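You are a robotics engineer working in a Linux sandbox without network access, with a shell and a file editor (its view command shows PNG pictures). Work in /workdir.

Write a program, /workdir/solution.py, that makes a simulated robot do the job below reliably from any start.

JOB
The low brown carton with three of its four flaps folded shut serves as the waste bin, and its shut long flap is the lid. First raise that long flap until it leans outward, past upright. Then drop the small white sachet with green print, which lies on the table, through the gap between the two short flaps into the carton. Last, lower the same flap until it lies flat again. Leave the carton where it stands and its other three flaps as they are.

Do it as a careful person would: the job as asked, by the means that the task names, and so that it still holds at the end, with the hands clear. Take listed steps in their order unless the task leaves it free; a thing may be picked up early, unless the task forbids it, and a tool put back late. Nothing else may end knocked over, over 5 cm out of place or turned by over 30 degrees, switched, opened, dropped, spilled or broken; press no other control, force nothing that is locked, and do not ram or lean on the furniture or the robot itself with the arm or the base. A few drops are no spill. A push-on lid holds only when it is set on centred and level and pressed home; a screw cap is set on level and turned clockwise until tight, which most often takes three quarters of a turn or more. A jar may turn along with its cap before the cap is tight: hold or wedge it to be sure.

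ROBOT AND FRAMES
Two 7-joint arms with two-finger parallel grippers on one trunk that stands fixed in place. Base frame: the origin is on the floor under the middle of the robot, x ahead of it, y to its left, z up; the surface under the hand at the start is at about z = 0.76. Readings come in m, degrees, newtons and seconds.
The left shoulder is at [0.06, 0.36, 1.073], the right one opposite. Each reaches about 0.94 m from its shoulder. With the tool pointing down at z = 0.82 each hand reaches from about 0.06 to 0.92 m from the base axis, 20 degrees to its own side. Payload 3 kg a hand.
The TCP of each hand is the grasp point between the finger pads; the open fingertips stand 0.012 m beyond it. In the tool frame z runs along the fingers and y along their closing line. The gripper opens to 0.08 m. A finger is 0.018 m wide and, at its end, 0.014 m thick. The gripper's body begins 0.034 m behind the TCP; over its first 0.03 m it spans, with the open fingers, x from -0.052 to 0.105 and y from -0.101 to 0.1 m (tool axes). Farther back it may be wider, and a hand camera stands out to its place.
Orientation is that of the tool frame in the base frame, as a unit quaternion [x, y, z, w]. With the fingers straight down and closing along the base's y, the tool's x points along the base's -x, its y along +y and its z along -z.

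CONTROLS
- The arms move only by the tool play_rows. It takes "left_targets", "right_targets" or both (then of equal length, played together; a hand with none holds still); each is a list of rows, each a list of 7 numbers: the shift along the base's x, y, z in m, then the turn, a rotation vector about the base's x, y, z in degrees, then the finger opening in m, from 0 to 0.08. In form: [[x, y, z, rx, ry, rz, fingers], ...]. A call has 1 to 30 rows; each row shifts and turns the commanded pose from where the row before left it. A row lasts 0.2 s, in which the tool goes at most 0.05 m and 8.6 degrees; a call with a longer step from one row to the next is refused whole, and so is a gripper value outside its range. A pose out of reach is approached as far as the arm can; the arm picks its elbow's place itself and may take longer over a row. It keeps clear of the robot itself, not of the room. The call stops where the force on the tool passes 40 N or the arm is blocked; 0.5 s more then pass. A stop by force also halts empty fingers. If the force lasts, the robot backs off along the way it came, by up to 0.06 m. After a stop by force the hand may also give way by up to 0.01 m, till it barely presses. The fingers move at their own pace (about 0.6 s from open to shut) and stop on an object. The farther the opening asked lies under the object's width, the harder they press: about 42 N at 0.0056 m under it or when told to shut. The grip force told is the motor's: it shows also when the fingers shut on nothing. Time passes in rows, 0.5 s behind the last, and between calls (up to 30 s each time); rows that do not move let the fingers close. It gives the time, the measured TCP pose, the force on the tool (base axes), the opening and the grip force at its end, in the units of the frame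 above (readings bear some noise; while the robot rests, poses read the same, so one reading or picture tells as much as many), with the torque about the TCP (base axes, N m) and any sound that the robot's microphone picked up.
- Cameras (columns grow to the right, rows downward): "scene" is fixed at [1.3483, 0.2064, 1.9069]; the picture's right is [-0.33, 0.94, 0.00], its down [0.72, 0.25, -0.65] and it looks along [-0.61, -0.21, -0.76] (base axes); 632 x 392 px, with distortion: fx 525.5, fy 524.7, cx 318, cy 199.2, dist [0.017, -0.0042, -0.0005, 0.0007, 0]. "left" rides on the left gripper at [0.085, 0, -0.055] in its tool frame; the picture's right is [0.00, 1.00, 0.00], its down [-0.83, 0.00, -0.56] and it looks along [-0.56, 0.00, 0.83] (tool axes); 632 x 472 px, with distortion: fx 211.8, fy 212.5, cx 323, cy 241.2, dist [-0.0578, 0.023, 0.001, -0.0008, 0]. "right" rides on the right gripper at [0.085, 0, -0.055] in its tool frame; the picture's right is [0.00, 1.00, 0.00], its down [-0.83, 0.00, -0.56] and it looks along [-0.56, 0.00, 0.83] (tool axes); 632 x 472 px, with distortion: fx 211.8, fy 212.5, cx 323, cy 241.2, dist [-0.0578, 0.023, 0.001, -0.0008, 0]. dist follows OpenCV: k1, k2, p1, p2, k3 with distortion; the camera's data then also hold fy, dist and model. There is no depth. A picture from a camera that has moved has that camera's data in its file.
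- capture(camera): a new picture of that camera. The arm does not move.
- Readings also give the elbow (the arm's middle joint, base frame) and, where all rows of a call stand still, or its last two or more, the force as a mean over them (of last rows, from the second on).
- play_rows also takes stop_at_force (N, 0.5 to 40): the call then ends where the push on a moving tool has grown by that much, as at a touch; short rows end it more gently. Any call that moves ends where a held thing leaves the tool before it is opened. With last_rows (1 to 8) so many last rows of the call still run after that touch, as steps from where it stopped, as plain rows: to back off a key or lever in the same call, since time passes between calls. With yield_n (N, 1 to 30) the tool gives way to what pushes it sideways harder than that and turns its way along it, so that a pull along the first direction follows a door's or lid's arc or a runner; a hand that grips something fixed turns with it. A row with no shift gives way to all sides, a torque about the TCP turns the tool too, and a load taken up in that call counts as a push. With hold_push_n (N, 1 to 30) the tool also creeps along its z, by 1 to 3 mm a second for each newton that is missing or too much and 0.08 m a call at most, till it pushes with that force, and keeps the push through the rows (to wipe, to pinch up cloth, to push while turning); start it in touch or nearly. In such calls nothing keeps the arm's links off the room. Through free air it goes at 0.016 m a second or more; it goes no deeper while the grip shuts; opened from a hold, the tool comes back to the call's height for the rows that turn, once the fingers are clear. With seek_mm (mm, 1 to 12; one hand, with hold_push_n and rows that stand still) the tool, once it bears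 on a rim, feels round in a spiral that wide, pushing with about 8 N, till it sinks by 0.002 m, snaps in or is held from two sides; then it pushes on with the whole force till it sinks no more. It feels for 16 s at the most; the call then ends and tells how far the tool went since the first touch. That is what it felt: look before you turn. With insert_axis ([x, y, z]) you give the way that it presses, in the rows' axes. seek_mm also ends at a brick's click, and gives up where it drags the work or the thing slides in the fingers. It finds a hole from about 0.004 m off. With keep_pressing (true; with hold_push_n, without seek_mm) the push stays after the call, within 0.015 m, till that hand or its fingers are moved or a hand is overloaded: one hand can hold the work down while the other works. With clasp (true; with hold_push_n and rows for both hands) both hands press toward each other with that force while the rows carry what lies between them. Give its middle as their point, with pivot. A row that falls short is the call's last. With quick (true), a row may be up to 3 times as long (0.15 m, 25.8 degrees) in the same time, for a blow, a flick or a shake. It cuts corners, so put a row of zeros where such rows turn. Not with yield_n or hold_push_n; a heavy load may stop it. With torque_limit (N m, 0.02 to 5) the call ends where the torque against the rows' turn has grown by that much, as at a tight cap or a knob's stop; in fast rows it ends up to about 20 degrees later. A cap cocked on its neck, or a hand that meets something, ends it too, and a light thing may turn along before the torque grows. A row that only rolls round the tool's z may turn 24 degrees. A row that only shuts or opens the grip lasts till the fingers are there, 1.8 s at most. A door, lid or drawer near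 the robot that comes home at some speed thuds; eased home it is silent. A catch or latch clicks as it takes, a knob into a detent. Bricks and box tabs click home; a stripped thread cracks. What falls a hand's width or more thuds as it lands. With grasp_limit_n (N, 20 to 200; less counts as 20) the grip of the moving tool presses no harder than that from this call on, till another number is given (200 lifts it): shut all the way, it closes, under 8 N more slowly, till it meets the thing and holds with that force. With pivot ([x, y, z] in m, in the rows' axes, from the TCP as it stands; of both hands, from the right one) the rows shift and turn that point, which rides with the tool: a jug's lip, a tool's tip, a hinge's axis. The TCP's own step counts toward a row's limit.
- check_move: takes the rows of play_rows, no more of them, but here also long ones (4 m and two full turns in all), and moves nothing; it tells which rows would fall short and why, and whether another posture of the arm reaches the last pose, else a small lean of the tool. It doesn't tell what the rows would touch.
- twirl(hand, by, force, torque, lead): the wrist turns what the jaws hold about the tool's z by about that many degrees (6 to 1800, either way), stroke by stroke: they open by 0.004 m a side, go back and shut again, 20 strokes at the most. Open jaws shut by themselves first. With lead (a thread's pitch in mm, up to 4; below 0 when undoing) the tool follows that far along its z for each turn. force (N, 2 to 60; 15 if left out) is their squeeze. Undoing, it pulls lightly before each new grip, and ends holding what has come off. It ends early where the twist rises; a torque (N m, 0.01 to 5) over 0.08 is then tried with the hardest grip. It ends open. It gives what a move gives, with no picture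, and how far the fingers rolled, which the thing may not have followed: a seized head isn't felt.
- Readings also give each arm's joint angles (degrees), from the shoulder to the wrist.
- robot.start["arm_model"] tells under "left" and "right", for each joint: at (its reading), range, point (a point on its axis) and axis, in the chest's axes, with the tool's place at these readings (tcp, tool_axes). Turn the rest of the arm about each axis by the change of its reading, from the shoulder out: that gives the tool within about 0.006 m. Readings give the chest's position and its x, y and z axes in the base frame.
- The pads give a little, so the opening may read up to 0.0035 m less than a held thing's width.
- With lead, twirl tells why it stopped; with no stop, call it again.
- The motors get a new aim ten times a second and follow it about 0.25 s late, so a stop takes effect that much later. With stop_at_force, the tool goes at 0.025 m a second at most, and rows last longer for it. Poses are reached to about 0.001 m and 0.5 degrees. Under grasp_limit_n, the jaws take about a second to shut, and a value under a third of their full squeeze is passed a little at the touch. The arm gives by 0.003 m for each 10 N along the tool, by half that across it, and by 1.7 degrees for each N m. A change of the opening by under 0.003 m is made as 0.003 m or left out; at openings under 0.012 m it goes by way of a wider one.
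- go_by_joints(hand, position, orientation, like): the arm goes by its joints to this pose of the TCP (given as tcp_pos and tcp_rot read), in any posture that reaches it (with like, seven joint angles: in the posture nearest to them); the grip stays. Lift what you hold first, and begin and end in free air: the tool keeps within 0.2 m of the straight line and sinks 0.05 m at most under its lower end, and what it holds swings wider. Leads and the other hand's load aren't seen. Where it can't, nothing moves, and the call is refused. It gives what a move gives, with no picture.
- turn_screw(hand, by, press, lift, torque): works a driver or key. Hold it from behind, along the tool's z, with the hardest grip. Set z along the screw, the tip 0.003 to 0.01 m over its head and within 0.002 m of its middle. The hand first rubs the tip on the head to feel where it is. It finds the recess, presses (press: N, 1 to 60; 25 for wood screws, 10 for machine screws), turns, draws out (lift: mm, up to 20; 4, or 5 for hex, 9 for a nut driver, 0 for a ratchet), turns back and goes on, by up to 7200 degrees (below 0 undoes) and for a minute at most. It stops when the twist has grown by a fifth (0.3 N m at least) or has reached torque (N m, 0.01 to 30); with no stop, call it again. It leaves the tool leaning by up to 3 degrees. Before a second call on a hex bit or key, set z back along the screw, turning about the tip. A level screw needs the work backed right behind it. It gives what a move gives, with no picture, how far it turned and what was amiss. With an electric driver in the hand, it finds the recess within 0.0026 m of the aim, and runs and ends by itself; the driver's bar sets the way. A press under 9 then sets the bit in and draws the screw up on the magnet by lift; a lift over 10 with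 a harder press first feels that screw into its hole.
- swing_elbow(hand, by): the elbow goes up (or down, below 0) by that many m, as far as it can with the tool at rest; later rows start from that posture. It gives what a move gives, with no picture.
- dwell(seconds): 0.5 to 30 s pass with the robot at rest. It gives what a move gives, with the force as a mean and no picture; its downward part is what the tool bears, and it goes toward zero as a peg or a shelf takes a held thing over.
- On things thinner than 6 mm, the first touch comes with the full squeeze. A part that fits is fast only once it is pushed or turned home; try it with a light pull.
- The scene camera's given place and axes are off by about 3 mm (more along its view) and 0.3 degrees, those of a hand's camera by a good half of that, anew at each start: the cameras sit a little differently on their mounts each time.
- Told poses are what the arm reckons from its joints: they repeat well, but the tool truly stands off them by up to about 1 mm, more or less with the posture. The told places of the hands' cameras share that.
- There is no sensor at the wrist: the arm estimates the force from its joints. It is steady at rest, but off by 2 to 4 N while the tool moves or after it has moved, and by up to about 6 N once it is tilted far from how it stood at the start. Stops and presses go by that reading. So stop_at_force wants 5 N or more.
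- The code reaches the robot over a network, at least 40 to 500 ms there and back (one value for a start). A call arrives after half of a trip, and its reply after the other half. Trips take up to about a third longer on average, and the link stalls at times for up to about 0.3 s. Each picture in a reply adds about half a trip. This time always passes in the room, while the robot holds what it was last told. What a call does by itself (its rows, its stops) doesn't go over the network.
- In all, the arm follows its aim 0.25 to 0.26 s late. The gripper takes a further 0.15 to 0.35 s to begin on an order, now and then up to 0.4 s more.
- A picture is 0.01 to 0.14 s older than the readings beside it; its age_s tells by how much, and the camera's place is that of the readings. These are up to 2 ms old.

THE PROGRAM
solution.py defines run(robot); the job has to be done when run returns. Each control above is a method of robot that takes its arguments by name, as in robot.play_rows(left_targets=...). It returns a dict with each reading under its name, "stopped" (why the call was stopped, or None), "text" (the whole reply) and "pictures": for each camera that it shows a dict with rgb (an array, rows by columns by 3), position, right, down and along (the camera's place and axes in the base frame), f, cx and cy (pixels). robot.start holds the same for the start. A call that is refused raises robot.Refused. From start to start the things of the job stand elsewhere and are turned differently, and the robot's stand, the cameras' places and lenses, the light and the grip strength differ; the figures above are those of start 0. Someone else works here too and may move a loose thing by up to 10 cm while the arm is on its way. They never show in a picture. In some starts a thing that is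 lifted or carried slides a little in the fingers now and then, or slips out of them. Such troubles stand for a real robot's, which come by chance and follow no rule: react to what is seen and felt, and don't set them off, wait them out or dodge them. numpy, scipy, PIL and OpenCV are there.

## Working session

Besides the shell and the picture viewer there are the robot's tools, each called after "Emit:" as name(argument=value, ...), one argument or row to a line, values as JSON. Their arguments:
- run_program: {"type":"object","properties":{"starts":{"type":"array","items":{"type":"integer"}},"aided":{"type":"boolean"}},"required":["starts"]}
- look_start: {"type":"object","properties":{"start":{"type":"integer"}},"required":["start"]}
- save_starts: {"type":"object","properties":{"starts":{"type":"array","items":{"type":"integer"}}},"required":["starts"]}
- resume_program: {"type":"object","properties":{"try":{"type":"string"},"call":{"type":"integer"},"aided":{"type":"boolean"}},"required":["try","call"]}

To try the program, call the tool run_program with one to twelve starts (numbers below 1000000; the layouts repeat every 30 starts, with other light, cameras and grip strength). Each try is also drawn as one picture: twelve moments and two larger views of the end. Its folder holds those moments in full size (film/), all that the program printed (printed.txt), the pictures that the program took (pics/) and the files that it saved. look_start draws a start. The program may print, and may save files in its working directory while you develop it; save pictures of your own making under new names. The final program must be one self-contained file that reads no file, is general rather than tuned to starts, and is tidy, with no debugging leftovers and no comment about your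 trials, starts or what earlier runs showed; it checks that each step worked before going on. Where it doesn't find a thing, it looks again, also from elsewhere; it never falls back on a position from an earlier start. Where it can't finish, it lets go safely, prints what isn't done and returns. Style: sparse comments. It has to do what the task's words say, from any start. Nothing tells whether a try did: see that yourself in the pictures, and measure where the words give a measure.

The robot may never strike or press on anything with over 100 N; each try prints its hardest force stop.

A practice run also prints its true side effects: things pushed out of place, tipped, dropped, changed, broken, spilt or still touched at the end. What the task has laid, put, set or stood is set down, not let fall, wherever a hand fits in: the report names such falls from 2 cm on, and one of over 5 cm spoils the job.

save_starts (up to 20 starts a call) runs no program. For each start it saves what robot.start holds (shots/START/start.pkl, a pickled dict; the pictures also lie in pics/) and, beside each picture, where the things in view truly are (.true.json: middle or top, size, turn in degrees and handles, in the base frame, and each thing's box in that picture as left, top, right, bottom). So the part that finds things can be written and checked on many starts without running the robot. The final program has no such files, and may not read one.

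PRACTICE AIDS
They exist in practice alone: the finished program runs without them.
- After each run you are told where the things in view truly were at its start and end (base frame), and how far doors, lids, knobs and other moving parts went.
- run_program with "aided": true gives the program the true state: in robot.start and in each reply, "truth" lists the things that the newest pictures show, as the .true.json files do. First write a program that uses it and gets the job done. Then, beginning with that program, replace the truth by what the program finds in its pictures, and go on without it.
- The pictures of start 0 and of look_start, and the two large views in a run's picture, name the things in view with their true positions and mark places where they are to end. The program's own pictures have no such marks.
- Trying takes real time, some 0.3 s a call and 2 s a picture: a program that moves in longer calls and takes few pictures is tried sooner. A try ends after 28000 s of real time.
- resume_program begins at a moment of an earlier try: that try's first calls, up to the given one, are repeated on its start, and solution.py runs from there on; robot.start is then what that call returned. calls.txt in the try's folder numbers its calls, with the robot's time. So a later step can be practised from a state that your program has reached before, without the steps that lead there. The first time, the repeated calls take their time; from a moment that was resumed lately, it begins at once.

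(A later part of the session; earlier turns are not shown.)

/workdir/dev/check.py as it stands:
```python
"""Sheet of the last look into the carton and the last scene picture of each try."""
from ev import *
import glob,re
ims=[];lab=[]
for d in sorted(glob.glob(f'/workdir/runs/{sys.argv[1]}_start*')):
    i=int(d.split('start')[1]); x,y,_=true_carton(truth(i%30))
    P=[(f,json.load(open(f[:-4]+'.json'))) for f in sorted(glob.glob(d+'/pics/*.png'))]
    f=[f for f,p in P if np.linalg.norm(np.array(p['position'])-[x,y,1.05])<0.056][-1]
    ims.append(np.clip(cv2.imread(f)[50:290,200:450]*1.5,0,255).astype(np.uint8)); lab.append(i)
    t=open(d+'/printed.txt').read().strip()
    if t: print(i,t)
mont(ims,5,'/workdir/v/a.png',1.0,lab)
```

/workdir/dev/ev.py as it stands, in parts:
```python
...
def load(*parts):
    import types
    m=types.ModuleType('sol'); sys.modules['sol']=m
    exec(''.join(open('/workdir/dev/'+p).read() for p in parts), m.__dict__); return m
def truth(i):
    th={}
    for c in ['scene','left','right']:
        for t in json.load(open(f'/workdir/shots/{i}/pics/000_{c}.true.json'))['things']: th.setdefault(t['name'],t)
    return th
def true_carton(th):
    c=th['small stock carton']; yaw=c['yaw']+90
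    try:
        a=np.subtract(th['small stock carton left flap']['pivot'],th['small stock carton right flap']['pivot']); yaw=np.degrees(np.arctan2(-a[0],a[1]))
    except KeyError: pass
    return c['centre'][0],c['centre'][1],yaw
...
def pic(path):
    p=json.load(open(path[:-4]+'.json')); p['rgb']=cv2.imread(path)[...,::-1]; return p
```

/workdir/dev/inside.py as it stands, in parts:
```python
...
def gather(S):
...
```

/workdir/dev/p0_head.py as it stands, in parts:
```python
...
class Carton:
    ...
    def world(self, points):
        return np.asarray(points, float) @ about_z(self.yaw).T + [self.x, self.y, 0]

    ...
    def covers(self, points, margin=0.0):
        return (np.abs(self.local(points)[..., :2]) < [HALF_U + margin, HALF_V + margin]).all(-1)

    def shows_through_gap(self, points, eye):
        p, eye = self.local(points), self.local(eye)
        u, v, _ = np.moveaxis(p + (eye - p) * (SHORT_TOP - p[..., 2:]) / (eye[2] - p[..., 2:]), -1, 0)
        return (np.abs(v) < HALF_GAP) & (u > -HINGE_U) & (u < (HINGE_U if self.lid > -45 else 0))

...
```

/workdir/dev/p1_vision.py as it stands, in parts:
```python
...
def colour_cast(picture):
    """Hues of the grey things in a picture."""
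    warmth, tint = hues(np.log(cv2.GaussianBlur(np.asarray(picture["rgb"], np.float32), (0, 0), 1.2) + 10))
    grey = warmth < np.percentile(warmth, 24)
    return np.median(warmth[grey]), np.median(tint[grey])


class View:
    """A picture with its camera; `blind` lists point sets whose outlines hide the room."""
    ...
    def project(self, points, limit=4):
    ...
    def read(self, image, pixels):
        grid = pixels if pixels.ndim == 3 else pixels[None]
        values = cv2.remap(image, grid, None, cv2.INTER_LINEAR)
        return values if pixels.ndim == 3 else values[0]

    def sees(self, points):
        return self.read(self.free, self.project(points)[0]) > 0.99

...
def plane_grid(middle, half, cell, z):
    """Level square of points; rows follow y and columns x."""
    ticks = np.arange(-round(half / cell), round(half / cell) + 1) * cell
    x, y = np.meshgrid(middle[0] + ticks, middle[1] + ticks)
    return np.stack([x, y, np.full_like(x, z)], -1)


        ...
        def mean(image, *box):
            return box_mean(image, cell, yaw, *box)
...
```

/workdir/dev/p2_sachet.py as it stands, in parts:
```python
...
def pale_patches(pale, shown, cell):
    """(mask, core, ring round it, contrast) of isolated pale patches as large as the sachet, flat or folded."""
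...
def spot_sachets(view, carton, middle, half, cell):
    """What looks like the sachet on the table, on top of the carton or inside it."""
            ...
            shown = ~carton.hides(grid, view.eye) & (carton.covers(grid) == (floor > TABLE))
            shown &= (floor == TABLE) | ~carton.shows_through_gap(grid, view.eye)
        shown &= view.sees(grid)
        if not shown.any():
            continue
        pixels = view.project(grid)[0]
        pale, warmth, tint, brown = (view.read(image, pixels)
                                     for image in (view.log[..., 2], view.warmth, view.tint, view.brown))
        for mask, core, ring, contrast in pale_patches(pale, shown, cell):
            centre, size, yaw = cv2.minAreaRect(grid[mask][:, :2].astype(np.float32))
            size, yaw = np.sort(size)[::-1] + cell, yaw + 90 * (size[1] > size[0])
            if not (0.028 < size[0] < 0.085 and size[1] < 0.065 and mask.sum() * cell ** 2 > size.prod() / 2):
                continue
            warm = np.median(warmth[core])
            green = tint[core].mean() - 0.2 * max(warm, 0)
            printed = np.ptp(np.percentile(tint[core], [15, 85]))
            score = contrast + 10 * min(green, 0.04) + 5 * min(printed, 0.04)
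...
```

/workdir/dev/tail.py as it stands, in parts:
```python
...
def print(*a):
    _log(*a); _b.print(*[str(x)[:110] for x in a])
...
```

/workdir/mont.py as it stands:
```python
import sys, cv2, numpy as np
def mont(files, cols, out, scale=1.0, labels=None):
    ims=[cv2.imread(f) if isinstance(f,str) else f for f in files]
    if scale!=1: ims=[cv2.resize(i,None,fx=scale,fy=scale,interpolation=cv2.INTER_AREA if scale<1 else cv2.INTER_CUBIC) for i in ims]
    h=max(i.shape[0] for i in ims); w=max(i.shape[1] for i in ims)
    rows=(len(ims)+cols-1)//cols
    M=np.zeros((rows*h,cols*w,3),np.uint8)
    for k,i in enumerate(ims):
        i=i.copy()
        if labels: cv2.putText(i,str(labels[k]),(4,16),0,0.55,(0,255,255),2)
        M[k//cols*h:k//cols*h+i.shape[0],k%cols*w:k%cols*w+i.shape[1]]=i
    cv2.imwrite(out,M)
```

```bash
cd /workdir; sed -n '521,1100p' solution.py
```

```text
            up = unit([0, 0, 1] - line * line[:, 2:])
            elbow = self.shoulder + along * line + np.sqrt(np.maximum(self.upper ** 2 - along ** 2, 0)) * up
            forward = unit(wrist - elbow)
            root = elbow + 0.0825 * unit(up - forward * np.sum(up * forward, -1, keepdims=True))
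            aim = back - root
        return elbow, root, wrist, out

    def stretch(self, poses):
        """Shoulder-to-wrist distance of each pose; infinite where the elbow or last joint would be at its stop."""
        _, _, wrist, out = self.posture(poses)
        local = np.einsum("ni,nij->nj", out, tool_axes(poses))
        roll = self.side * wrap(-np.degrees(np.arctan2(local[:, 1], -local[:, 0])), poses[:, 5] - self.heading(poses))
        span = np.linalg.norm(wrist - self.shoulder, axis=-1)
        inside = (roll > self.roll_range[0] + 12) & (roll < self.roll_range[1] - 12)
        return np.where(inside & (span > FOLD_LIMIT), span, np.inf)

    def drawn_in(self, pose, distance):
        return shifted(pose, distance * unit((self.shoulder - pose[:3]) * [1, 1, 0]))

    def in_reach(self, pose):
        """The pose, drawn in toward the shoulder as far as the arm's length asks."""
        poses = self.unwound([self.drawn_in(pose, distance) for distance in np.arange(0, 0.2, 0.02)])
        return poses[np.argmax(self.stretch(poses) < EASY_STRETCH)]

    def links(self, poses):
        """Middles and radii of balls that stand for wrist and forearm."""
        _, root, wrist, out = self.posture(poses)
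        z = tool_axes(poses)[..., 2]
        inward, rear = self.side * np.cross(z, out), root - wrist
        balls = [(poses[:, :3] - d * z, 0.046) for d in (0.14, 0.17, 0.21, 0.25)]
        balls += [(wrist + 0.045 * out, 0.048)]
        balls += [(wrist + k * rear + d * inward, radius) for k, d, radius in (
            (0, 0, 0.053), (0, 0.04, 0.055), (0, 0.075, 0.055), (0.15, 0.09, 0.04), (0.3, 0.08, 0.04),
            (0.45, 0.05, 0.05), (0.6, 0, 0.06), (0.8, 0, 0.06), (1, 0, 0.06))]
        return np.stack([middle for middle, _ in balls], 1), np.array([radius for _, radius in balls])

    def link_clearance(self, poses, carton):
        middles, radii = self.links(poses)
        return (carton.distance(middles) - radii).min(-1)

    def body_clearance(self, poses, carton):
        return np.minimum(self.link_clearance(poses, carton), carton.distance(in_base(poses, HAND_POINTS)).min(-1))

    def finger_clearance(self, poses, carton, opening=OPEN):
        points = np.vstack([finger_points(opening, -1), finger_points(opening, 1)])
        return carton.distance(in_base(poses, points)).min(-1)

    def clearance(self, poses, carton):
        return np.minimum(self.body_clearance(poses, carton), self.finger_clearance(poses, carton, self.opening))

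    def outlines(self, camera):
        """Point sets round the parts of this arm that may stand in a camera's view."""
        parts = [finger_points(self.opening, side) * [1.15, 1, 1] for side in (-1, 1)]
        if self.shut():
            parts.append(lattice([-0.04, 0.04], [-0.015, 0.015], [-0.015, 0.02]))
        if camera == self.name:
            return [in_base(self.pose, p) for p in parts + [box_points(HAND_BOXES[0])]]
        parts = [in_base(self.pose, p) for p in parts + [lattice(*box) for box in HAND_BOXES]]
        middles, radii = self.links(self.pose[None])
        ball = unit(lattice(*[[-1, 0, 1]] * 3))
        balls = [m + r * ball for m, r in zip(middles[0], radii)]
        balls += [self.posture(self.pose[None])[0][0] + 0.07 * ball, self.shoulder + 0.07 * ball]
        return parts + [np.vstack(pair) for pair in zip(balls[:-1], balls[1:])]

    def play(self, poses, step=0.04, **options):
        """Follows the poses; returns why the robot stopped, or None."""
        path = densify([self.pose, *poses], step)
        axes = Rotation.from_matrix(tool_axes(path))
        rows = np.column_stack([np.diff(path[:, :3], axis=0), (axes[1:] * axes[:-1].inv()).as_rotvec(degrees=True),
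                                np.full(len(path) - 1, self.aim)])
        for first in range(0, len(rows), 30):
            reply = self.robot.play_rows(**{f"{self.name}_targets": rows[first:first + 30].tolist()}, **options)
            self.note(reply)
            if reply["stopped"]:
                return reply["stopped"]
        return None

    def move(self, poses, step=0.04, slack=0.006, **options):
        stopped = self.play(poses, step, **options)
        if stopped:
            raise Trouble(stopped)
        if np.linalg.norm(self.pose[:3] - poses[-1][:3]) > slack:
            raise Trouble(f"the {self.name} hand fell short")

    def draw_back(self, distance):
        self.move([backed(self.pose, distance)], step=0.02, slack=0.02)

    def feel_for(self, ground, step=0.002, force=6):
        """Lowers the fingertips till they bear on something; returns their height over the ground expected."""
        for _ in range(2):
            self.play([shifted(self.pose, [0, 0, ground - self.lowest() - 0.006])], step, stop_at_force=force)
            if self.lowest() < ground + 0.004:
                break
        return self.lowest() - ground

    def jaws(self, opening):
        self.aim = opening
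        self.note(self.robot.play_rows(**{f"{self.name}_targets": [[0, 0, 0, 0, 0, 0, opening]]}, grasp_limit_n=20))

    def lowest(self):
        return in_base(self.pose, np.vstack([finger_points(self.opening, side) for side in (-1, 1)]))[:, 2].min()

    def shut(self):
        return self.aim < OPEN

    def holds(self):
        return self.shut() and self.opening > 0.001

    def ways(self, goal, carton):
        """The straight way to the goal and detours upward, inward and away from the carton, shortest first."""
        ways = [[goal]]
        for height, inward, aside in lattice([0.92, 0.98, 1.04, 1.1, 1.16, 1.24], [0, 0.04, 0.1, 0.2], [0, 0.06]):
            vias = []
            for end in (self.pose, goal):
                via = shifted(self.drawn_in(end, inward), aside * unit((end[:3] - carton.world([0, 0, 0])) * [1, 1, 0]))
                via[2] = max(via[2], height)
                vias.append(via)
            ways += [[vias[0], goal], [vias[1], goal], [*vias, goal]]
        return sorted(ways, key=lambda way: np.linalg.norm(np.diff([self.pose, *way], axis=0)[:, :3], axis=1).sum())

    def route(self, goal, carton):
        """A short way to the goal that stays in reach, clear of the carton and above the clutter."""
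        ends = np.array([self.pose, goal])
        wanted = min(0.035, self.clearance(ends, carton).min() - 0.003)
        lowest = min(TABLE + 0.14, ends[:, 2].min() - 0.003)
        longest = max(EASY_STRETCH, *(np.minimum(self.stretch(ends), 0.72) + 0.002))
        best, most = None, min(wanted, 0.006)
        for way in self.ways(goal, carton):
            path = densify([self.pose, *way], 0.015)
            low = path[path[:, 2] < TABLE + 0.14, None, :2]
            if ((np.linalg.norm(low - ends[:, :2], axis=-1).min(-1, initial=1) < 0.08).all()
                    and path[:, 2].min() > lowest and self.stretch(path[1:]).max() < longest):
                room = self.clearance(path, carton).min()
                if room > wanted:
                    return way
                if room > most:
                    best, most = way, room
        if best is None:
            raise Trouble(f"no clear way for the {self.name} hand")
        return best

    def travel(self, goal, carton):
        goal = self.unwound(goal)
        way = self.route(goal, carton)
        for pose in way[:-1]:
            self.move([pose])
        self.move([goal])

    def park(self, carton):
        if np.linalg.norm(self.pose[:3] - self.rest[:3]) > 0.01:
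            self.travel(self.rest, carton)
        if max(abs(self.joints[0]), abs(self.joints[2])) > 75:
            turn = Rotation.from_matrix(tool_axes(self.rest)).as_quat()
            self.note(self.robot.go_by_joints(hand=self.name, position=self.rest[:3].tolist(),
                                              orientation=turn.tolist(), like=REST_JOINTS))


def cheapest(arm, poses, cost, carton, margin, back=0.0, fingers=True):
    """(cost, pose) of the best pose that is in reach and clear, also on its way in; infinite cost if none is."""
    poses = arm.unwound(poses)
    stretch = arm.stretch(poses)
    cost = np.where(stretch < STRETCH_LIMIT, cost + np.clip((stretch - 0.68) / 0.035, 0, 1), np.inf)
    cost[arm.link_clearance(poses, carton) < margin] = np.inf
    best = np.inf, None
    for i in np.argsort(cost):
        if cost[i] >= best[0]:
            break
        way = np.array([backed(poses[i], d) for d in np.linspace(0, back, 5)])
        room = arm.body_clearance(way, carton).min()
        if fingers:
            room = min(room, arm.finger_clearance(way, carton).min())
        total = cost[i] + 2 * max(1 - room / 0.025, 0) ** 2
        if room > margin and total < best[0] and arm.stretch(way).max() < STRETCH_LIMIT:
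            best = total, poses[i]
    return best


def crowding(poses, clutter):
    """How low, 0 to 1, the hand's body comes over things that lie on the table."""
    corners = in_base(poses, np.vstack([lattice(*box) for box in HAND_BOXES]))
    low = np.clip((TABLE + 0.11 - corners[..., 2]) / 0.09, 0, 1)
    return (low * (clutter.distance(corners) < 0.01)).max(-1)


def plan_grasp(arm, sachet, carton, clutter):
    """(cost, pose) with the open fingertips a little above the ground on both sides of the sachet."""
    poses, costs = [], []
    choices = lattice(range(4), range(-20, 21, 10), range(-35, 21, 5), [-0.8, -0.55, -0.3, 0, 0.3, 0.55, 0.8])
    for quarter, skew, tilt, off in choices:
        yaw, lengthwise = sachet.yaw + 90 * quarter + skew, int(quarter) % 2
        at = sachet.at + about_z(yaw) @ [off * sachet.size[lengthwise] / 2, 0, HOVER]
        low_edge = 0.009 * np.clip(tilt / 10, -1, 1), 0, TIP
        poses.append(make_pose(at, yaw, tilt, yaw, low_edge))
        turn = abs(wrap(yaw - arm.pose[5]))
        costs.append(0.4 * lengthwise + abs(skew) / 30 + abs(tilt) / 40 + 4 * off ** 2 + turn / 900)
    return cheapest(arm, poses, np.array(costs) + crowding(poses, clutter), carton, 0.003, back=0.14)


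def plan_drop(arm, carton, held):
    """(cost, pose) that brings the point `held` of the tool into the middle of the gap."""
    poses, costs = [], []
    heading = arm.heading(carton.world([0, 0, 0]))
    for turn, tilt, z in lattice([-90, 90], range(0, 31, 5), [0.89, 0.90, 0.91]):
        poses.append(make_pose(carton.world([0, 0, z]), carton.yaw + turn, tilt, heading, held))
        costs.append(0.5 * (turn * arm.side > 0) + tilt / 30 + 20 * (z - 0.89))
    return cheapest(arm, poses, np.array(costs), carton, 0.006, back=0.1, fingers=False)


def plan_look(arm, carton, spot):
    """(cost, pose) in which the hand's camera looks down from a spot."""
    yaws = carton.yaw + np.arange(0, 360, 90)
    poses = [make_pose(spot, yaw, -12, yaw, CAMERA) for yaw in yaws]
    return cheapest(arm, poses, np.abs(wrap(yaws - arm.pose[5])) / 180, carton, 0.015)


def plan_aside(arm, carton, clutter):
    """(cost, pose) just over bare table beside the carton, out of the way of the lid and the other hand."""
    spots = carton.world(lattice(np.arange(-0.1, 0.25, 0.02), arm.side * np.arange(0.32, 0.5, 0.02), [TABLE + 0.004]))
    poses = np.array([make_pose(spot, carton.yaw - arm.side * 90, point=(0, 0, TIP)) for spot in spots])
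    way = np.linalg.norm(spots[:, :2] - arm.pose[:2], axis=1)
    cost = 3 * way - 20 * np.minimum(clutter.distance(spots), 0.08) + 2 * crowding(poses, clutter)
    return cheapest(arm, poses, cost, replace(carton, lid=RAISED), 0.03, back=0.2)


def lid_pose(arm, carton, angle, finger, gap=0.0):
    """Pose in which the near (-1) or far (1) finger bears on the lid, or stands `gap` off it.

    While the finger leans over the lid's edge it carries that edge; beyond, its tip pushes the lid's face.
    """
    tilt = 40 if finger < 0 else np.interp(angle, [SHUT, RAISED], [-5, 23])
    v = 0 if finger < 0 else 0.1 * np.sign(carton.local(arm.shoulder)[1])
    if finger * (angle + tilt) > 0:
        at = on_flap(angle, FLAP, v, finger * CARD / 2)
        point = 0, finger * arm.side * (OPEN / 2 - gap), TIP - LID_DEPTH
    else:
        at = on_flap(angle, FLAP - LID_DEPTH, v, finger * (CARD / 2 + gap))
        point = 0, finger * arm.side * OPEN / 2, TIP
    return make_pose(carton.world(at), carton.yaw - arm.side * 90, tilt, carton.yaw, point)


def swing_angles(carton, finger):
    return np.linspace(carton.lid, RAISED if finger < 0 else SHUT + 5, 25)


def plan_swing(arm, carton, finger):
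    """(cost, poses) from above the lid round its hinge: up with the near finger, down with the far one."""
    entry = lid_pose(arm, carton, carton.lid, finger, gap=0.02)
    arc = [lid_pose(arm, carton, angle, finger) for angle in swing_angles(carton, finger)]
    poses = arm.unwound([backed(entry, 0.1), entry, *arc])
    stretch = arm.stretch(poses).max()
    return stretch if stretch < STRETCH_LIMIT else np.inf, poses


class Job:
    def __init__(self, robot):
        self.robot = robot
        self.arms = [Arm(robot, "left"), Arm(robot, "right")]
        self.casts = {camera: colour_cast(picture) for camera, picture in robot.start["pictures"].items()}
        self.carton = self.sachet = self.clutter = self.held = None
        self.trail, self.refuted = [], []  # where the sachet has lately been, and where it proved not to be
        self.dropped = False

    def view(self, camera, picture=None):
        picture = picture or self.robot.capture(camera=camera)["pictures"][camera]
        return View(picture, self.casts[camera], [part for arm in self.arms for part in arm.outlines(camera)])

    def holder(self):
        return next((arm for arm in self.arms if arm.shut()), None)

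    def best(self, plan, *args):
        """(cost, pose or poses, arm) for the empty hand that does best with a planner."""
        return min(((*plan(arm, *args), arm) for arm in self.arms if not arm.shut()), key=lambda entry: entry[0])

    def park(self, keep=None):
        for arm in self.arms:
            if arm is not keep and not arm.shut():
                arm.park(self.carton)

    def go(self, arm, pose):
        self.park(keep=arm)
        if arm.shut():
            self.trail.append(pose[:2])
        arm.travel(pose, self.carton)

    def first_look(self):
        views = [self.view(camera, picture) for camera, picture in self.robot.start["pictures"].items()]
        self.carton = find_carton(views, SHUT)
        for yaw, x in ((90, 0.42), (45, 0.55), (135, 0.35)):
            if self.carton:
                return
            for arm in self.arms:
                arm.move([arm.unwound(make_pose([x, arm.rest[1], 1.28], -arm.side * yaw))])
            self.carton = find_carton([self.view(camera) for camera in self.casts], SHUT)
        if not self.carton:
            raise Trouble("the carton is not to be seen")

    def locate_carton(self, views):
        """Updates the carton's pose; tells whether it still stands where it was taken to be."""
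        tracked = track_carton(views, self.carton)
        found = tracked or find_carton(views, self.carton.lid)
        if not found:
            raise Trouble("the carton is not to be seen")
        self.carton = found
        return bool(tracked)

    def survey(self):
        """Looks at the carton and its lid with all cameras, the empty hands at rest."""
        self.park()
        views = [self.view(camera) for camera in self.casts]
        self.locate_carton(views)
        self.carton = replace(self.carton, lid=lid_angle(views, self.carton))
        return views

    def outlooks(self):
        """Sets of pictures from one place after another, each with the area to search in it."""
        over_gap = [(0, 0, 1.05), (0, 0.05, 1.05), (0, -0.05, 1.05)]
        around = [(u, side * v, 1.15) for side in (1, -1)
                  for u, v in ((0.3, 0.15), (0.1, 0.3), (-0.2, 0.3), (0.1, 0.55))]
        for spot in (over_gap + [None] if self.dropped else [None] + over_gap) + around:
            if spot is None:
                yield self.survey(), ((self.carton.x, self.carton.y), 0.7, 0.003)
                continue
            spot = self.carton.world(spot)
            cost, pose, arm = self.best(plan_look, self.carton, spot)
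            if cost < np.inf:
                self.go(arm, pose)
                yield [self.view(arm.name)], (spot, 0.25, 0.002)

    def credit(self, sachet):
        """How far to believe in a find, by its looks and by where the sachet can have got to."""
        def nearest(places, default):
            return min((np.linalg.norm(sachet.at[:2] - place[:2]) for place in places), default=default)

        if nearest([arm.shoulder for arm in self.arms], 0) > 0.95 or nearest(self.refuted, 1) < 0.03:
            return 0
        if sachet.inside and self.held is None:
            return 0
        return sachet.score - 1.5 * max(nearest(self.trail, 0) - 0.15, 0)

    def spot(self, views, *area):
        def rank(sachet):
            return self.credit(sachet) - min(16 * np.linalg.norm(sachet.size - SACHET_SIZE), 0.4)

        found = [sachet for view in views for sachet in spot_sachets(view, self.carton, *area)]
        return max((sachet for sachet in found if self.credit(sachet) > 0.6), key=rank, default=None)

    def find_sachet(self):
        """Searches the table, the carton's top and its inside."""
        for views, area in self.outlooks():
            self.sachet = self.spot(views, *area)
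            if self.sachet:
                self.dropped, self.trail = self.sachet.inside, [self.sachet.at]
                self.clutter = Clutter(views, self.carton, self.sachet.at)
                return
        self.trail, self.refuted = [], []
        if not self.dropped:
            raise Trouble("the sachet is not to be seen")

    def swing_lid(self, finger):
        """Carries the lid round its hinge and returns the arm, still at the lid."""
        for _ in range(3):
            cost, poses, arm = self.best(plan_swing, self.carton, finger)
            if cost == np.inf:
                raise Trouble("the lid is out of reach")
            self.go(arm, poses[0])
            if self.locate_carton([self.view(arm.name), self.view("scene")]):
                break
        else:
            raise Trouble("the carton does not stay in place")
        above, entry, *arc = plan_swing(arm, self.carton, finger)[1]
        arm.move([above, entry], step=0.012, stop_at_force=12)
        try:
            arm.move(arc, step=0.015)
        finally:
            reached = np.linalg.norm(np.array(arc)[:, :3] - arm.pose[:3], axis=1).argmin()
            self.carton = replace(self.carton, lid=swing_angles(self.carton, finger)[reached])
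        return arm

    def raise_lid(self):
        self.swing_lid(-1).draw_back(0.1)
        self.survey()
        if self.carton.lid < LEANING:
            raise Trouble("the lid does not lean outward")

    def lower_lid(self):
        arm = self.swing_lid(1)
        height = arm.feel_for(LID_TOP, step=0.0007, force=10)
        self.carton = replace(self.carton, lid=SHUT)
        arm.draw_back(0.1)
        self.survey()
        if height > 0.006 or self.carton.lid > SHUT:
            raise Trouble("the lid does not lie flat")

    def look_again(self, arm):
        """Finds the sachet near where it was, with the hand's camera unless that can't see the place."""
        views = [self.view(arm.name), self.view("scene")]
        self.locate_carton(views)
        place = self.sachet.at[None] + [0, 0, SACHET_THICK]
        hidden = self.carton.hides(place, views[0].eye)[0] or not views[0].sees(place)[0]
        sachet = self.spot(views if hidden else views[:1], self.sachet.at, 0.16, 0.0015)
        if not sachet or sachet.inside:
            self.refuted.append(self.sachet.at)
            raise Trouble("the sachet is not where it was")
        self.sachet, self.trail = sachet, [sachet.at]

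    def close_in(self):
        """Brings a hand over the sachet, first high, then low, till the plan holds; returns the arm and its grasp."""
        cost, grasp, arm = self.best(plan_grasp, self.sachet, self.carton, self.clutter)
        for look in range(5):
            if cost == np.inf:
                raise Trouble("no room to take the sachet")
            over = backed(grasp, 0.14)
            self.go(arm, over if look else arm.in_reach(shifted(over, [0, 0, max(1.03 - over[2], 0)])))
            self.look_again(arm)
            before = grasp
            cost, grasp = plan_grasp(arm, self.sachet, self.carton, self.clutter)
            if look and cost < np.inf and np.all(np.abs(grasp - before) < [0.025, 0.025, 0.025, 12, 12, 25]):
                return arm, grasp
        raise Trouble("the sachet does not stay in place")

    def pick(self):
        arm, grasp = self.close_in()
        arm.move([backed(grasp, 0.14), backed(grasp, 0.05)], step=0.02, stop_at_force=12)
        seen = self.spot([self.view(arm.name)], self.sachet.at, 0.16, 0.0015)
        if seen and np.linalg.norm(seen.at - self.sachet.at) > 0.01:
            raise Trouble("the sachet has moved")
        arm.move([grasp], step=0.01, stop_at_force=12)
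        if arm.feel_for(self.sachet.at[2]) > 0.008:
            raise Trouble("something is under the fingers")
        arm.move([shifted(arm.pose, [0, 0, 0.001])])
        self.held = (self.sachet.at - arm.pose[:3]) @ tool_axes(arm.pose) * [1, 0, 0]
        arm.jaws(0.0)
        arm.draw_back(0.14)
        # Jaws that read as empty may still pinch a thin edge, so the camera decides.
        if not arm.holds() and self.spot([self.view(arm.name)], self.sachet.at, 0.1, 0.0015):
            arm.jaws(OPEN)
            raise Trouble("the fingers missed the sachet")

    def hold_aside(self, arm):
        cost, pose = plan_aside(arm, self.carton, self.clutter)
        if cost == np.inf:
            raise Trouble("no room beside the carton")
        self.go(arm, backed(pose, 0.2))
        return pose

    def set_down(self, arm):
        arm.play([self.hold_aside(arm)], step=0.01, stop_at_force=10)
        arm.jaws(OPEN)
        arm.draw_back(0.14)

    def drop(self, arm):
        for _ in range(3):
            cost, pose = plan_drop(arm, self.carton, self.held)
            if cost == np.inf:
                raise Trouble("the gap is out of reach")
            self.go(arm, backed(pose, 0.14))
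            if self.locate_carton([self.view(arm.name), self.view("scene")]):
                break
        else:
            raise Trouble("the carton does not stay in place")
        pose = plan_drop(arm, self.carton, self.held)[1]
        arm.move([backed(pose, 0.1), pose], step=0.02, stop_at_force=12)
        arm.jaws(OPEN)
        self.dropped = True
        arm.move([backed(pose, 0.03), pose] * 4)  # a folded sachet may cling to a pad
        arm.draw_back(0.12)

    def lid_in_the_way(self):
        """Whether the sachet had better be taken up with the lid down."""
        if self.carton.lid == SHUT and self.sachet.at[2] > TABLE:
            return True
        shut, raised = (self.best(plan_grasp, self.sachet, replace(self.carton, lid=lid), self.clutter)[0]
                        for lid in (SHUT, max(self.carton.lid, RAISED)))
        return raised > shut + (0.3 if self.carton.lid == SHUT else 2.0)

    def deliver(self):
        """Raises the lid and drops the sachet into the gap, from whatever state they are in."""
        if not self.holder() and self.lid_in_the_way():
            if self.carton.lid > SHUT:
                self.lower_lid()
            self.pick()
        if self.carton.lid < LEANING:
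            if self.holder() and self.best(plan_swing, self.carton, -1)[0] == np.inf:
                self.set_down(self.holder())
                self.find_sachet()
            elif self.holder():
                self.hold_aside(self.holder())
            self.raise_lid()
        if not self.holder():
            self.pick()
        self.drop(self.holder())

    def work(self):
        if not self.carton:
            self.first_look()
        for _ in range(4):
            if not self.holder() and not (self.sachet and self.sachet.inside):
                self.find_sachet()
            if self.dropped:
                return self.lower_lid()
            self.deliver()
        raise Trouble("the sachet does not get into the carton")

    def recover(self):
        """Draws the hands back from whatever they were at and takes stock."""
        for arm in self.arms:
            arm.note(self.robot.dwell(seconds=0.5))
            if arm.pose[2] < (0.9 if arm.shut() else 1.1):
                arm.play([backed(arm.pose, 0.1)], step=0.02, stop_at_force=15)
        if self.holder() and not self.holder().holds():
            self.set_down(self.holder())
        if self.carton:
            self.survey()

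    def let_go(self):
        if self.holder():
            self.set_down(self.holder())
        if self.carton:
            self.park()

    def undone(self):
        lid_up = self.dropped or (self.carton and self.carton.lid > SHUT)
        faults = (not self.dropped, "the sachet is not in the carton"), (lid_up, "the lid does not lie flat")
        return " and ".join(words for fault, words in faults if fault)


def run(robot):
    job = Job(robot)

    def attempt(*steps):
        try:
            for step in steps:
                step()
            return True
        except (Trouble, robot.Refused) as trouble:
            print("Setback:", trouble)
            return False

    if attempt(job.work) or any(attempt(job.recover, job.work) for _ in range(9)):
        if not job.sachet:
            print("The sachet was let go in the gap, but could not be seen inside the carton.")
        return
    attempt(job.recover)
    attempt(job.let_go)
    print("Not done:", job.undone())
```

View /workdir/runs/021_start9000/film.png

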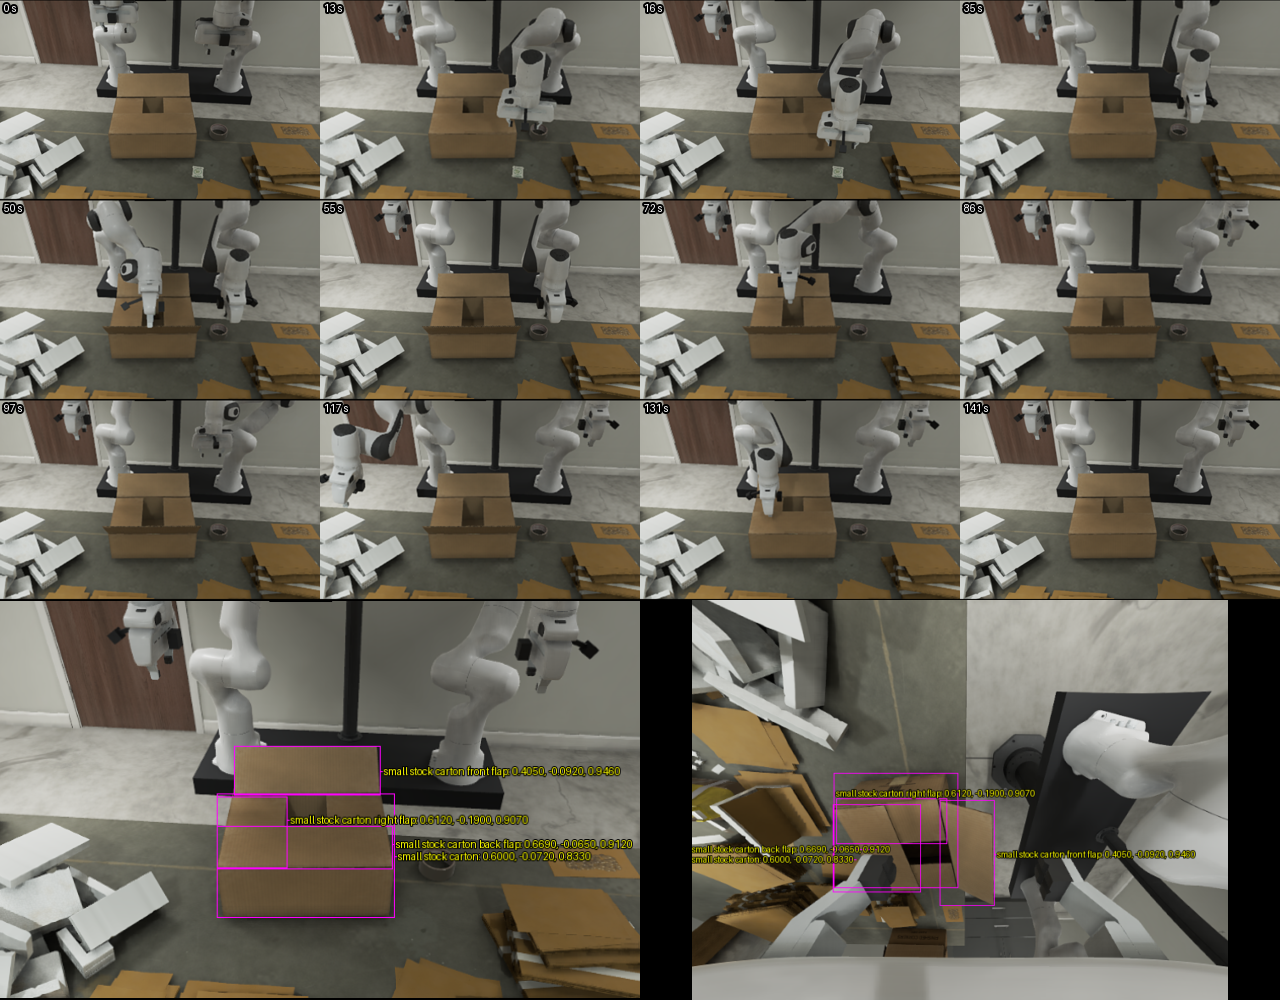

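```bash
cd /workdir/dev; cat > t30.py <<'E'
from ev import *
d='/workdir/runs/021_start9000/pics/'
ims=[];lab=[]
for n in ['039_left','050_right','052_right','054_right']:
    im=cv2.imread(d+n+'.png')
    ims.append(np.clip(cv2.resize(im[50:350,170:480],None,fx=2,fy=2,interpolation=cv2.INTER_CUBIC)*1.8,0,255).astype(np.uint8)); lab.append(n)
mont(ims,2,'/workdir/v/b.png',1.0,lab)
E
python3 t30.py; python3 check.py 021
```

```text
9000 The sachet was let go in the gap, but could not be seen inside the carton.
```

View /workdir/v/b.png

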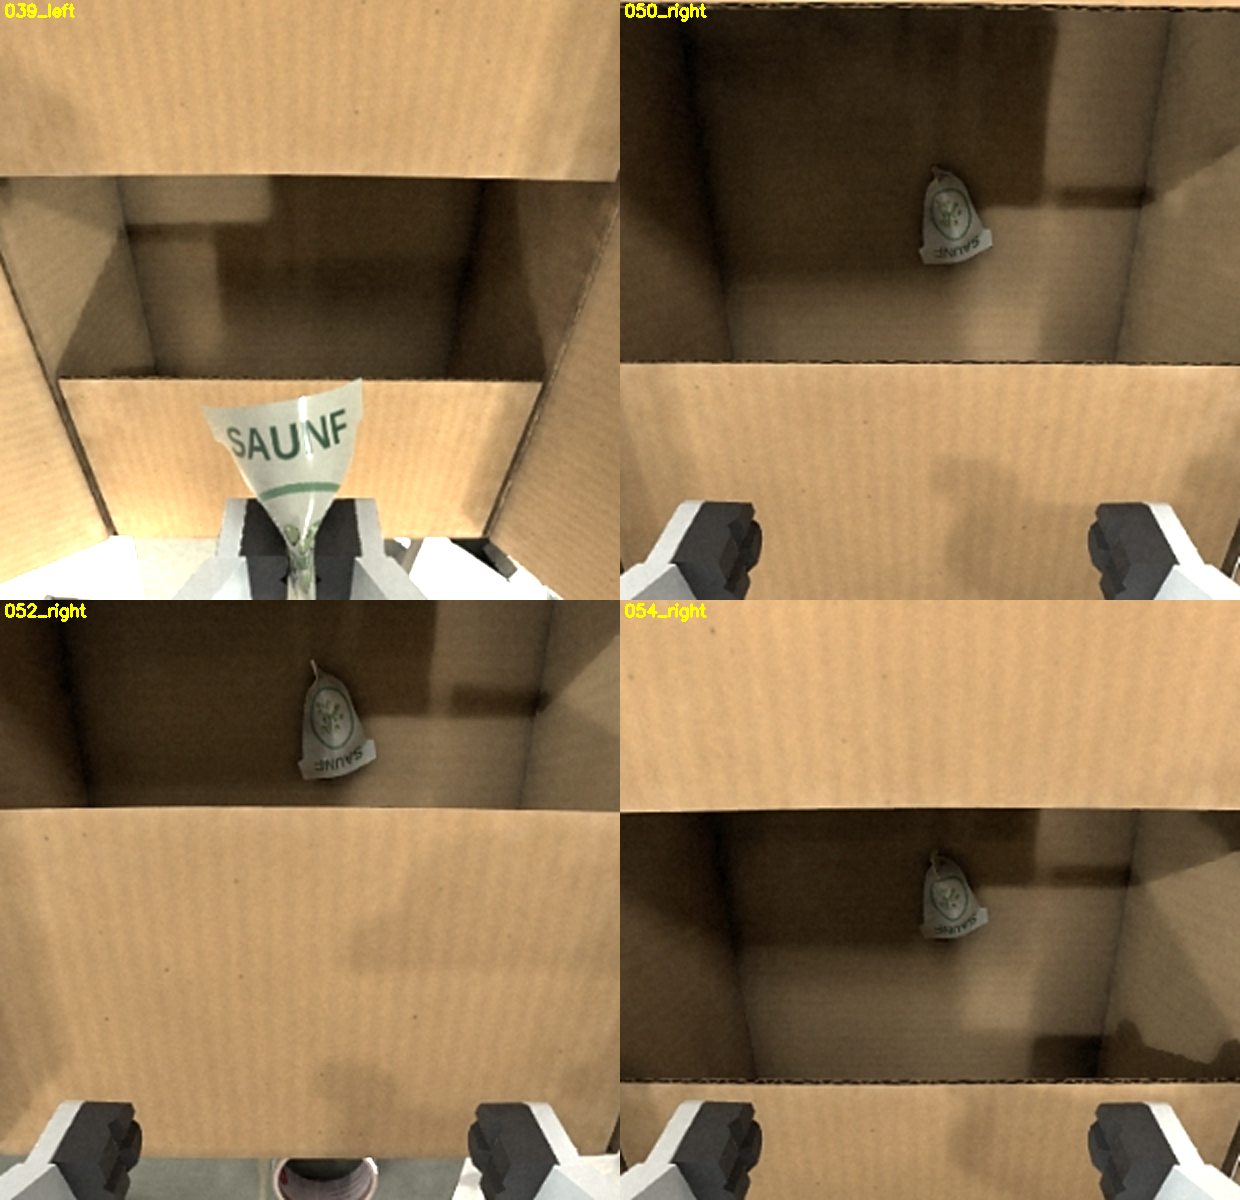

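View /workdir/v/a.png

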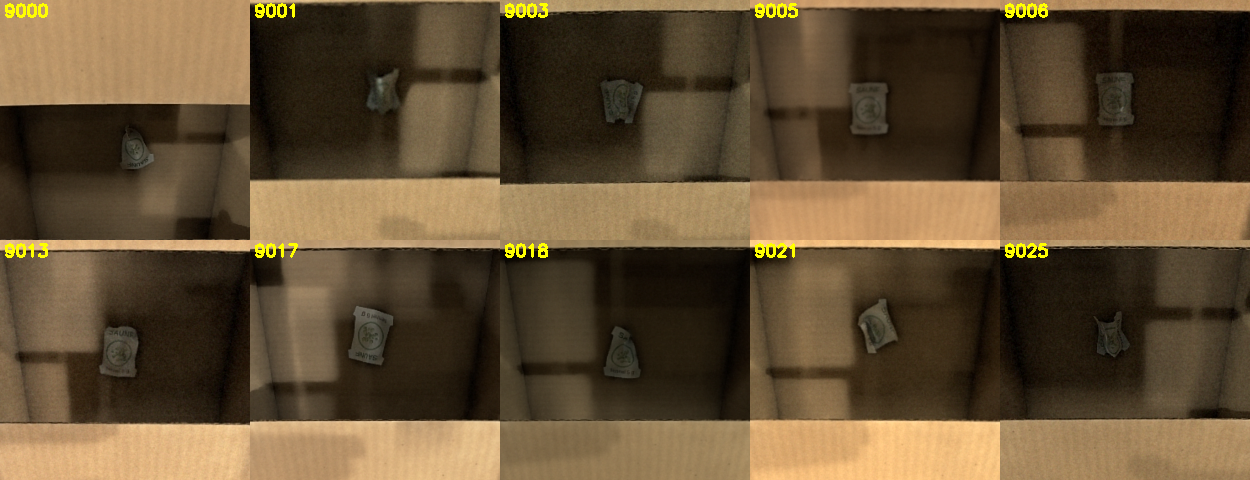

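```bash
cd /workdir/dev; cat ev.py | head -60; echo ------; cat t18.py; echo ------; cat inside.py; echo; cat build.sh
```

```text
import pickle, json, sys, time, numpy as np, cv2
sys.path.insert(0,'/workdir')
from mont import mont
np.set_printoptions(precision=4, suppress=True, linewidth=200)
def load(*parts):
    import types
    m=types.ModuleType('sol'); sys.modules['sol']=m
    exec(''.join(open('/workdir/dev/'+p).read() for p in parts), m.__dict__); return m
def truth(i):
    th={}
    for c in ['scene','left','right']:
        for t in json.load(open(f'/workdir/shots/{i}/pics/000_{c}.true.json'))['things']: th.setdefault(t['name'],t)
    return th
def true_carton(th):
    c=th['small stock carton']; yaw=c['yaw']+90
    try:
        a=np.subtract(th['small stock carton left flap']['pivot'],th['small stock carton right flap']['pivot']); yaw=np.degrees(np.arctan2(-a[0],a[1]))
    except KeyError: pass
    return c['centre'][0],c['centre'][1],yaw
def start(i): return pickle.load(open(f'/workdir/shots/{i}/start.pkl','rb'))
def draw(S,view,c,lines=None,scale=1):
    im=np.ascontiguousarray(view.picture['rgb'][...,::-1]).copy()
    im[view.free==0]//=2
    im=cv2.resize(im,None,fx=scale,fy=scale,interpolation=cv2.INTER_CUBIC)
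    p,t=S.sample_lines(lines or S.carton_lines(c.lid)); w=c.world(p); ok=view.sees(w)&~c.hides(w,view.eye)
    for x,y in view.project(w[ok])[0]: cv2.circle(im,(int((x+.5)*scale),int((y+.5)*scale)),1,(0,255,0),-1)
    return im
def pic(path):
    p=json.load(open(path[:-4]+'.json')); p['rgb']=cv2.imread(path)[...,::-1]; return p
------
from inside import *
src=''.join(open('/workdir/dev/'+p).read() for p in ('p0_head.py','p1_vision.py','p2_sachet.py'))
S=load('p0_head.py','p1_vision.py','p2_sachet.py'); G=gather(S)
import re,os
for d in sorted(glob.glob('/workdir/runs/010*')):
    L=open(d+'/log.txt').read(); m=re.findall(r'locate_carton \w+ (\S+) (\S+) (\S+) lid 30',L)[-1]; c=S.Carton(*map(float,m),30.0)
    t=np.array(list(map(float,re.search(r'spot \[(.*?)\].*inside',L).group(1).split())))
    p=min(map(pic,sorted(glob.glob(d+'/pics/*_right.png'))[-3:]),key=lambda p:np.linalg.norm(p['position']-c.world([0,0,1.05]))); w=S.View(p,S.colour_cast(pic(d+'/pics/000_right.png')))
    G.append((d[-4:],w,c,t,True))
import types
for k,g in ((0,1),(0.3,1.25),(0.5,1.5)):
    M=types.ModuleType('sol'); sys.modules['sol']=M
    exec(src.replace("        for mask, core, contrast in pale_patches",f"        if inside: pale = {g}*(pale - {k}*view.read(view.log[...,0],pixels))\n        for mask, core, contrast in pale_patches"),M.__dict__)
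    miss=[];fp=[];sc=[]
    for name,w,c,t,ins in G:
        f=[s for s in M.spot_sachets(w,c,c.world([0,0,0]),0.25,0.002) if s.inside]
        good=[s.score for s in f if ins and np.linalg.norm(s.at[:2]-t[:2])<0.04]; bad=[s.score for s in f if not ins]
        if ins: sc.append(max(good,default=0))
        if ins and sc[-1]<0.7: miss.append((name,round(sc[-1],2)))
        if bad: fp.append((name,round(max(bad),2)))
    print(k,g,len(sc),np.round(np.percentile(sc,[0,5,25,50]),2),'miss',miss,'false',fp)
------
from ev import *
import glob
def gather(S):
    out=[]
    for f in sorted(glob.glob('/workdir/runs/0*/views.pkl')):
        for v in pickle.load(open(f,'rb')):
            if not v.get('carton') or v['camera']=='scene' or 'fennel sachet' not in v['truth']: continue
            c=S.Carton(*v['carton']); t=np.array(v['truth']['fennel sachet']['centre']); eye=np.array(v['picture']['position'])
            e=c.local(eye)
            if abs(e[0])>0.2 or abs(e[1])>0.25: continue
            ins=bool(c.covers(t) and t[2]<0.85)
            if ins and not c.shows_through_gap(t[None],eye)[0]: continue
            w=S.View(v['picture'],v['cast']); w.free=v['free'].astype(np.float32)
            out.append((f.split('/')[-2][2:].replace('_start',':')+':%d'%v['n'],w,c,t,ins))
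    return out
if __name__=='__main__':
    S=load('p0_head.py','p1_vision.py','p2_sachet.py'); G=gather(S); miss=[];fp=[];sc=[]
    for name,w,c,t,ins in G:
        f=[s for s in S.spot_sachets(w,c,c.world([0,0,0]),0.25,0.002) if s.inside]
        good=[s.score for s in f if ins and np.linalg.norm(s.at[:2]-t[:2])<0.04]; bad=[s.score for s in f if not ins]
        if ins: sc.append(max(good,default=0))
        if ins and sc[-1]<0.6: miss.append((name,round(sc[-1],2)))
        if bad: fp.append((name,round(max(bad),2)))
    print(len(G),'views',len(sc),'positive; scores',np.round(np.percentile(sc,[0,5,25,50]),2),'\nmiss',miss,'\nfalse',fp)

#!/bin/bash
cd /workdir/dev
cat p0_head.py p1_vision.py p2_sachet.py p3_arm.py p4_plan.py p5_job.py > /workdir/solution.py
if [ "$1" != final ]; then cat tail.py >> /workdir/solution.py; fi
python3 -m py_compile /workdir/solution.py && wc -l /workdir/solution.py
```

```bash
cd /workdir/dev; cat > t31.py <<'E'
from ev import *
S=load('p0_head.py','p1_vision.py','p2_sachet.py')
d='/workdir/runs/021_start9000/pics/'
x,y,yaw=true_carton(truth(0)); c=S.Carton(x,y,yaw,35.0)
cast=S.colour_cast(pic(d+'000_right.png')); print(c,cast)
ims=[]
for n in ['050_right','052_right','054_right']:
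    view=S.View(pic(d+n+'.png'),cast)
    print(n,[(s.at.round(3),round(s.score,2),s.inside) for s in S.spot_sachets(view,c,c.world([0,0,0]),0.25,0.002)])
    cell=0.002
    grid=S.plane_grid(c.world([0,0,0]),0.25,cell,0.765)
    shown=c.covers(grid)&c.shows_through_gap(grid,view.eye)&view.sees(grid)
    px=view.project(grid)[0]
    pale,warmth,tint=(view.read(im,px) for im in (view.log[...,2],view.warmth,view.tint))
    for mask,core,ring,contrast in S.pale_patches(pale,shown,cell):
        centre,size,yaw=cv2.minAreaRect(grid[mask][:,:2].astype(np.float32))
        size=np.sort(size)[::-1]+cell
        print('  ',np.round(centre,3),size.round(3),'fill',round(mask.sum()*cell**2/size.prod(),2),'con',round(contrast,2),'warm',round(np.median(warmth[core]),2),'ringwarm',round(np.median(warmth[ring]),2),'tint',round(tint[core].mean(),3))
    for im,lo,hi in ((pale,2.4,4.4),(warmth,0,0.8)):
        ims.append(cv2.cvtColor((np.clip((im-lo)/(hi-lo),0,1)*255*shown).astype(np.uint8),cv2.COLOR_GRAY2BGR))
mont(ims,6,'/workdir/v/b.png',0.85,['']*6)
E
python3 t31.py
```

```text
Carton(x=0.6, y=-0.072, yaw=np.float64(5.832563745191341), lid=35.0) (np.float32(0.03671503), np.float32(0.010958672))
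050_right []
   [ 0.507 -0.138] [0.088 0.052] fill 0.8 con 0.15 warm 0.43 ringwarm 0.57 tint 0.047
   [ 0.578 -0.07 ] [0.054 0.046] fill 0.7 con -0.06 warm 0.19 ringwarm 0.56 tint 0.068
   [ 0.515 -0.137] [0.084 0.035] fill 0.74 con 0.1 warm 0.42 ringwarm 0.54 tint 0.047
   [ 0.581 -0.071] [0.053 0.039] fill 0.74 con -0.02 warm 0.19 ringwarm 0.56 tint 0.069
   [ 0.583 -0.076] [0.041 0.025] fill 0.68 con 0.03 warm 0.2 ringwarm 0.42 tint 0.069
052_right []
   [ 0.686 -0.018] [0.075 0.017] fill 0.57 con 0.58 warm 0.43 ringwarm 0.55 tint 0.044
   [ 0.511 -0.138] [0.089 0.044] fill 0.73 con 0.12 warm 0.43 ringwarm 0.56 tint 0.046
   [ 0.667 -0.017] [0.036 0.011] fill 0.76 con 0.11 warm 0.43 ringwarm 0.53 tint 0.041
   [ 0.573 -0.066] [0.033 0.032] fill 0.65 con 0.14 warm 0.14 ringwarm 0.38 tint 0.055
   [ 0.551 -0.033] [0.04 0.02] fill 0.62 con 0.17 warm 0.42 ringwarm 0.4 tint 0.041
054_right []
   [ 0.515 -0.113] [0.04  0.033] fill 0.69 con 0.06 warm 0.45 ringwarm 0.56 tint 0.052
   [ 0.578 -0.068] [0.05  0.046] fill 0.73 con -0.02 warm 0.18 ringwarm 0.52 tint 0.065
   [0.536 0.001] [0.046 0.044] fill 0.85 con 0.12 warm 0.39 ringwarm 0.39 tint 0.04
   [ 0.583 -0.067] [0.048 0.036] fill 0.78 con 0.04 warm 0.18 ringwarm 0.51 tint 0.067
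   [ 0.586 -0.069] [0.036 0.032] fill 0.68 con 0.03 warm 0.17 ringwarm 0.43 tint 0.07
```

```bash
cd /workdir/dev; cat > t32.py <<'E'
from inside import *
import re,os,types
src=''.join(open('/workdir/dev/'+p).read() for p in ('p0_head.py','p1_vision.py','p2_sachet.py'))
S=load('p0_head.py','p1_vision.py','p2_sachet.py'); G=gather(S)
def extra(pattern):
    out=[]
    for d in sorted(glob.glob(f'/workdir/runs/{pattern}_start*')):
        i=int(d.split('start')[1]); c=S.Carton(*true_carton(truth(i%30)),35.0)
        for f in sorted(glob.glob(d+'/pics/*.png')):
            p=json.load(open(f[:-4]+'.json'))
            if np.linalg.norm(np.array(p['position'])-c.world([0,0,1.05]))<0.056:
                cam=f[:-4].split('_')[-1]
                out.append((f'{i}:{os.path.basename(f)[:3]}',S.View(pic(f),S.colour_cast(pic(d+f'/pics/000_{cam}.png'))),c,None,True))
    return out
G+=extra('010')+extra('02[1-9]')
print(len(G),'views; negative',sum(not g[4] for g in G))
if __name__=='__main__':
  res={}
  for k,g in ((0,1),(0.3,1.25),(0.5,1.5),(0.65,1.8),(0.8,2),(1,2)):
    M=types.ModuleType('sol'); sys.modules['sol']=M
    key="        for mask, core, ring, contrast in pale_patches"; assert key in src
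    exec(src.replace(key,f"        if inside: pale = {g}*(pale - {k}*view.read(view.log[...,0],pixels))\n"+key),M.__dict__)
    miss=[];fp=[];sc=[]
    for name,w,c,t,ins in G:
        f=[s for s in M.spot_sachets(w,c,c.world([0,0,0]),0.25,0.002) if s.inside]
        good=[s.score for s in f if ins and (t is None or np.linalg.norm(s.at[:2]-t[:2])<0.04)]; bad=[s.score for s in f if not ins]
        if ins: sc.append(max(good,default=0))
        if ins and sc[-1]<0.7: miss.append((name,round(float(sc[-1]),2)))
        if bad: fp.append((name,round(float(max(bad)),2)))
    res[k]=np.array(sc)
    print(k,g,len(sc),np.round(np.percentile(sc,[0,5,25,50]),2),'miss',miss,'false',fp)
  for k in res:
    if k: print('union',k,np.round(np.percentile(np.maximum(res[0],res[k]),[0,5,25,50]),2))
E
time python3 t32.py
```

```text
121 views; negative 69
0 1 52 [0.   0.   0.88 0.97] miss [('1:88:72', 0.65), ('6:92:42', 0.68), ('6:92:44', 0.0), ('6:99:42', 0.0), ('9000:050', 0.0), ('9000:052', 0.0), ('9000:054', 0.0)] false []
0.3 1.25 52 [0.   0.   0.94 1.02] miss [('1:88:72', 0.62), ('6:92:44', 0.0), ('6:99:42', 0.0), ('9000:050', 0.0), ('9000:052', 0.0), ('9000:054', 0.0)] false []
0.5 1.5 52 [0.   0.   0.97 1.04] miss [('1:88:72', 0.57), ('6:92:44', 0.0), ('6:99:42', 0.0), ('9000:050', 0.0), ('9000:054', 0.0)] false []
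0.65 1.8 52 [0.   0.64 1.02 1.12] miss [('1:88:72', 0.55), ('6:92:44', 0.0), ('6:99:42', 0.0)] false []
0.8 2 52 [0.   0.44 0.97 1.1 ] miss [('1:88:72', 0.0), ('6:92:44', 0.0), ('6:99:42', 0.0)] false []
1 2 52 [0.   0.5  0.9  0.96] miss [('1:88:72', 0.0), ('6:92:44', 0.23), ('6:99:42', 0.0)] false [('8:21:33', -0.35), ('0:209:35', -0.18)]
union 0.3 [0.   0.   0.94 1.02]
union 0.5 [0.   0.   0.97 1.04]
union 0.65 [0.   0.69 1.02 1.12]
union 0.8 [0.   0.73 0.97 1.1 ]
union 1 [0.   0.69 0.93 1.  ]
real	1m17.299s
user	1m13.181s
sys	0m7.071s
```

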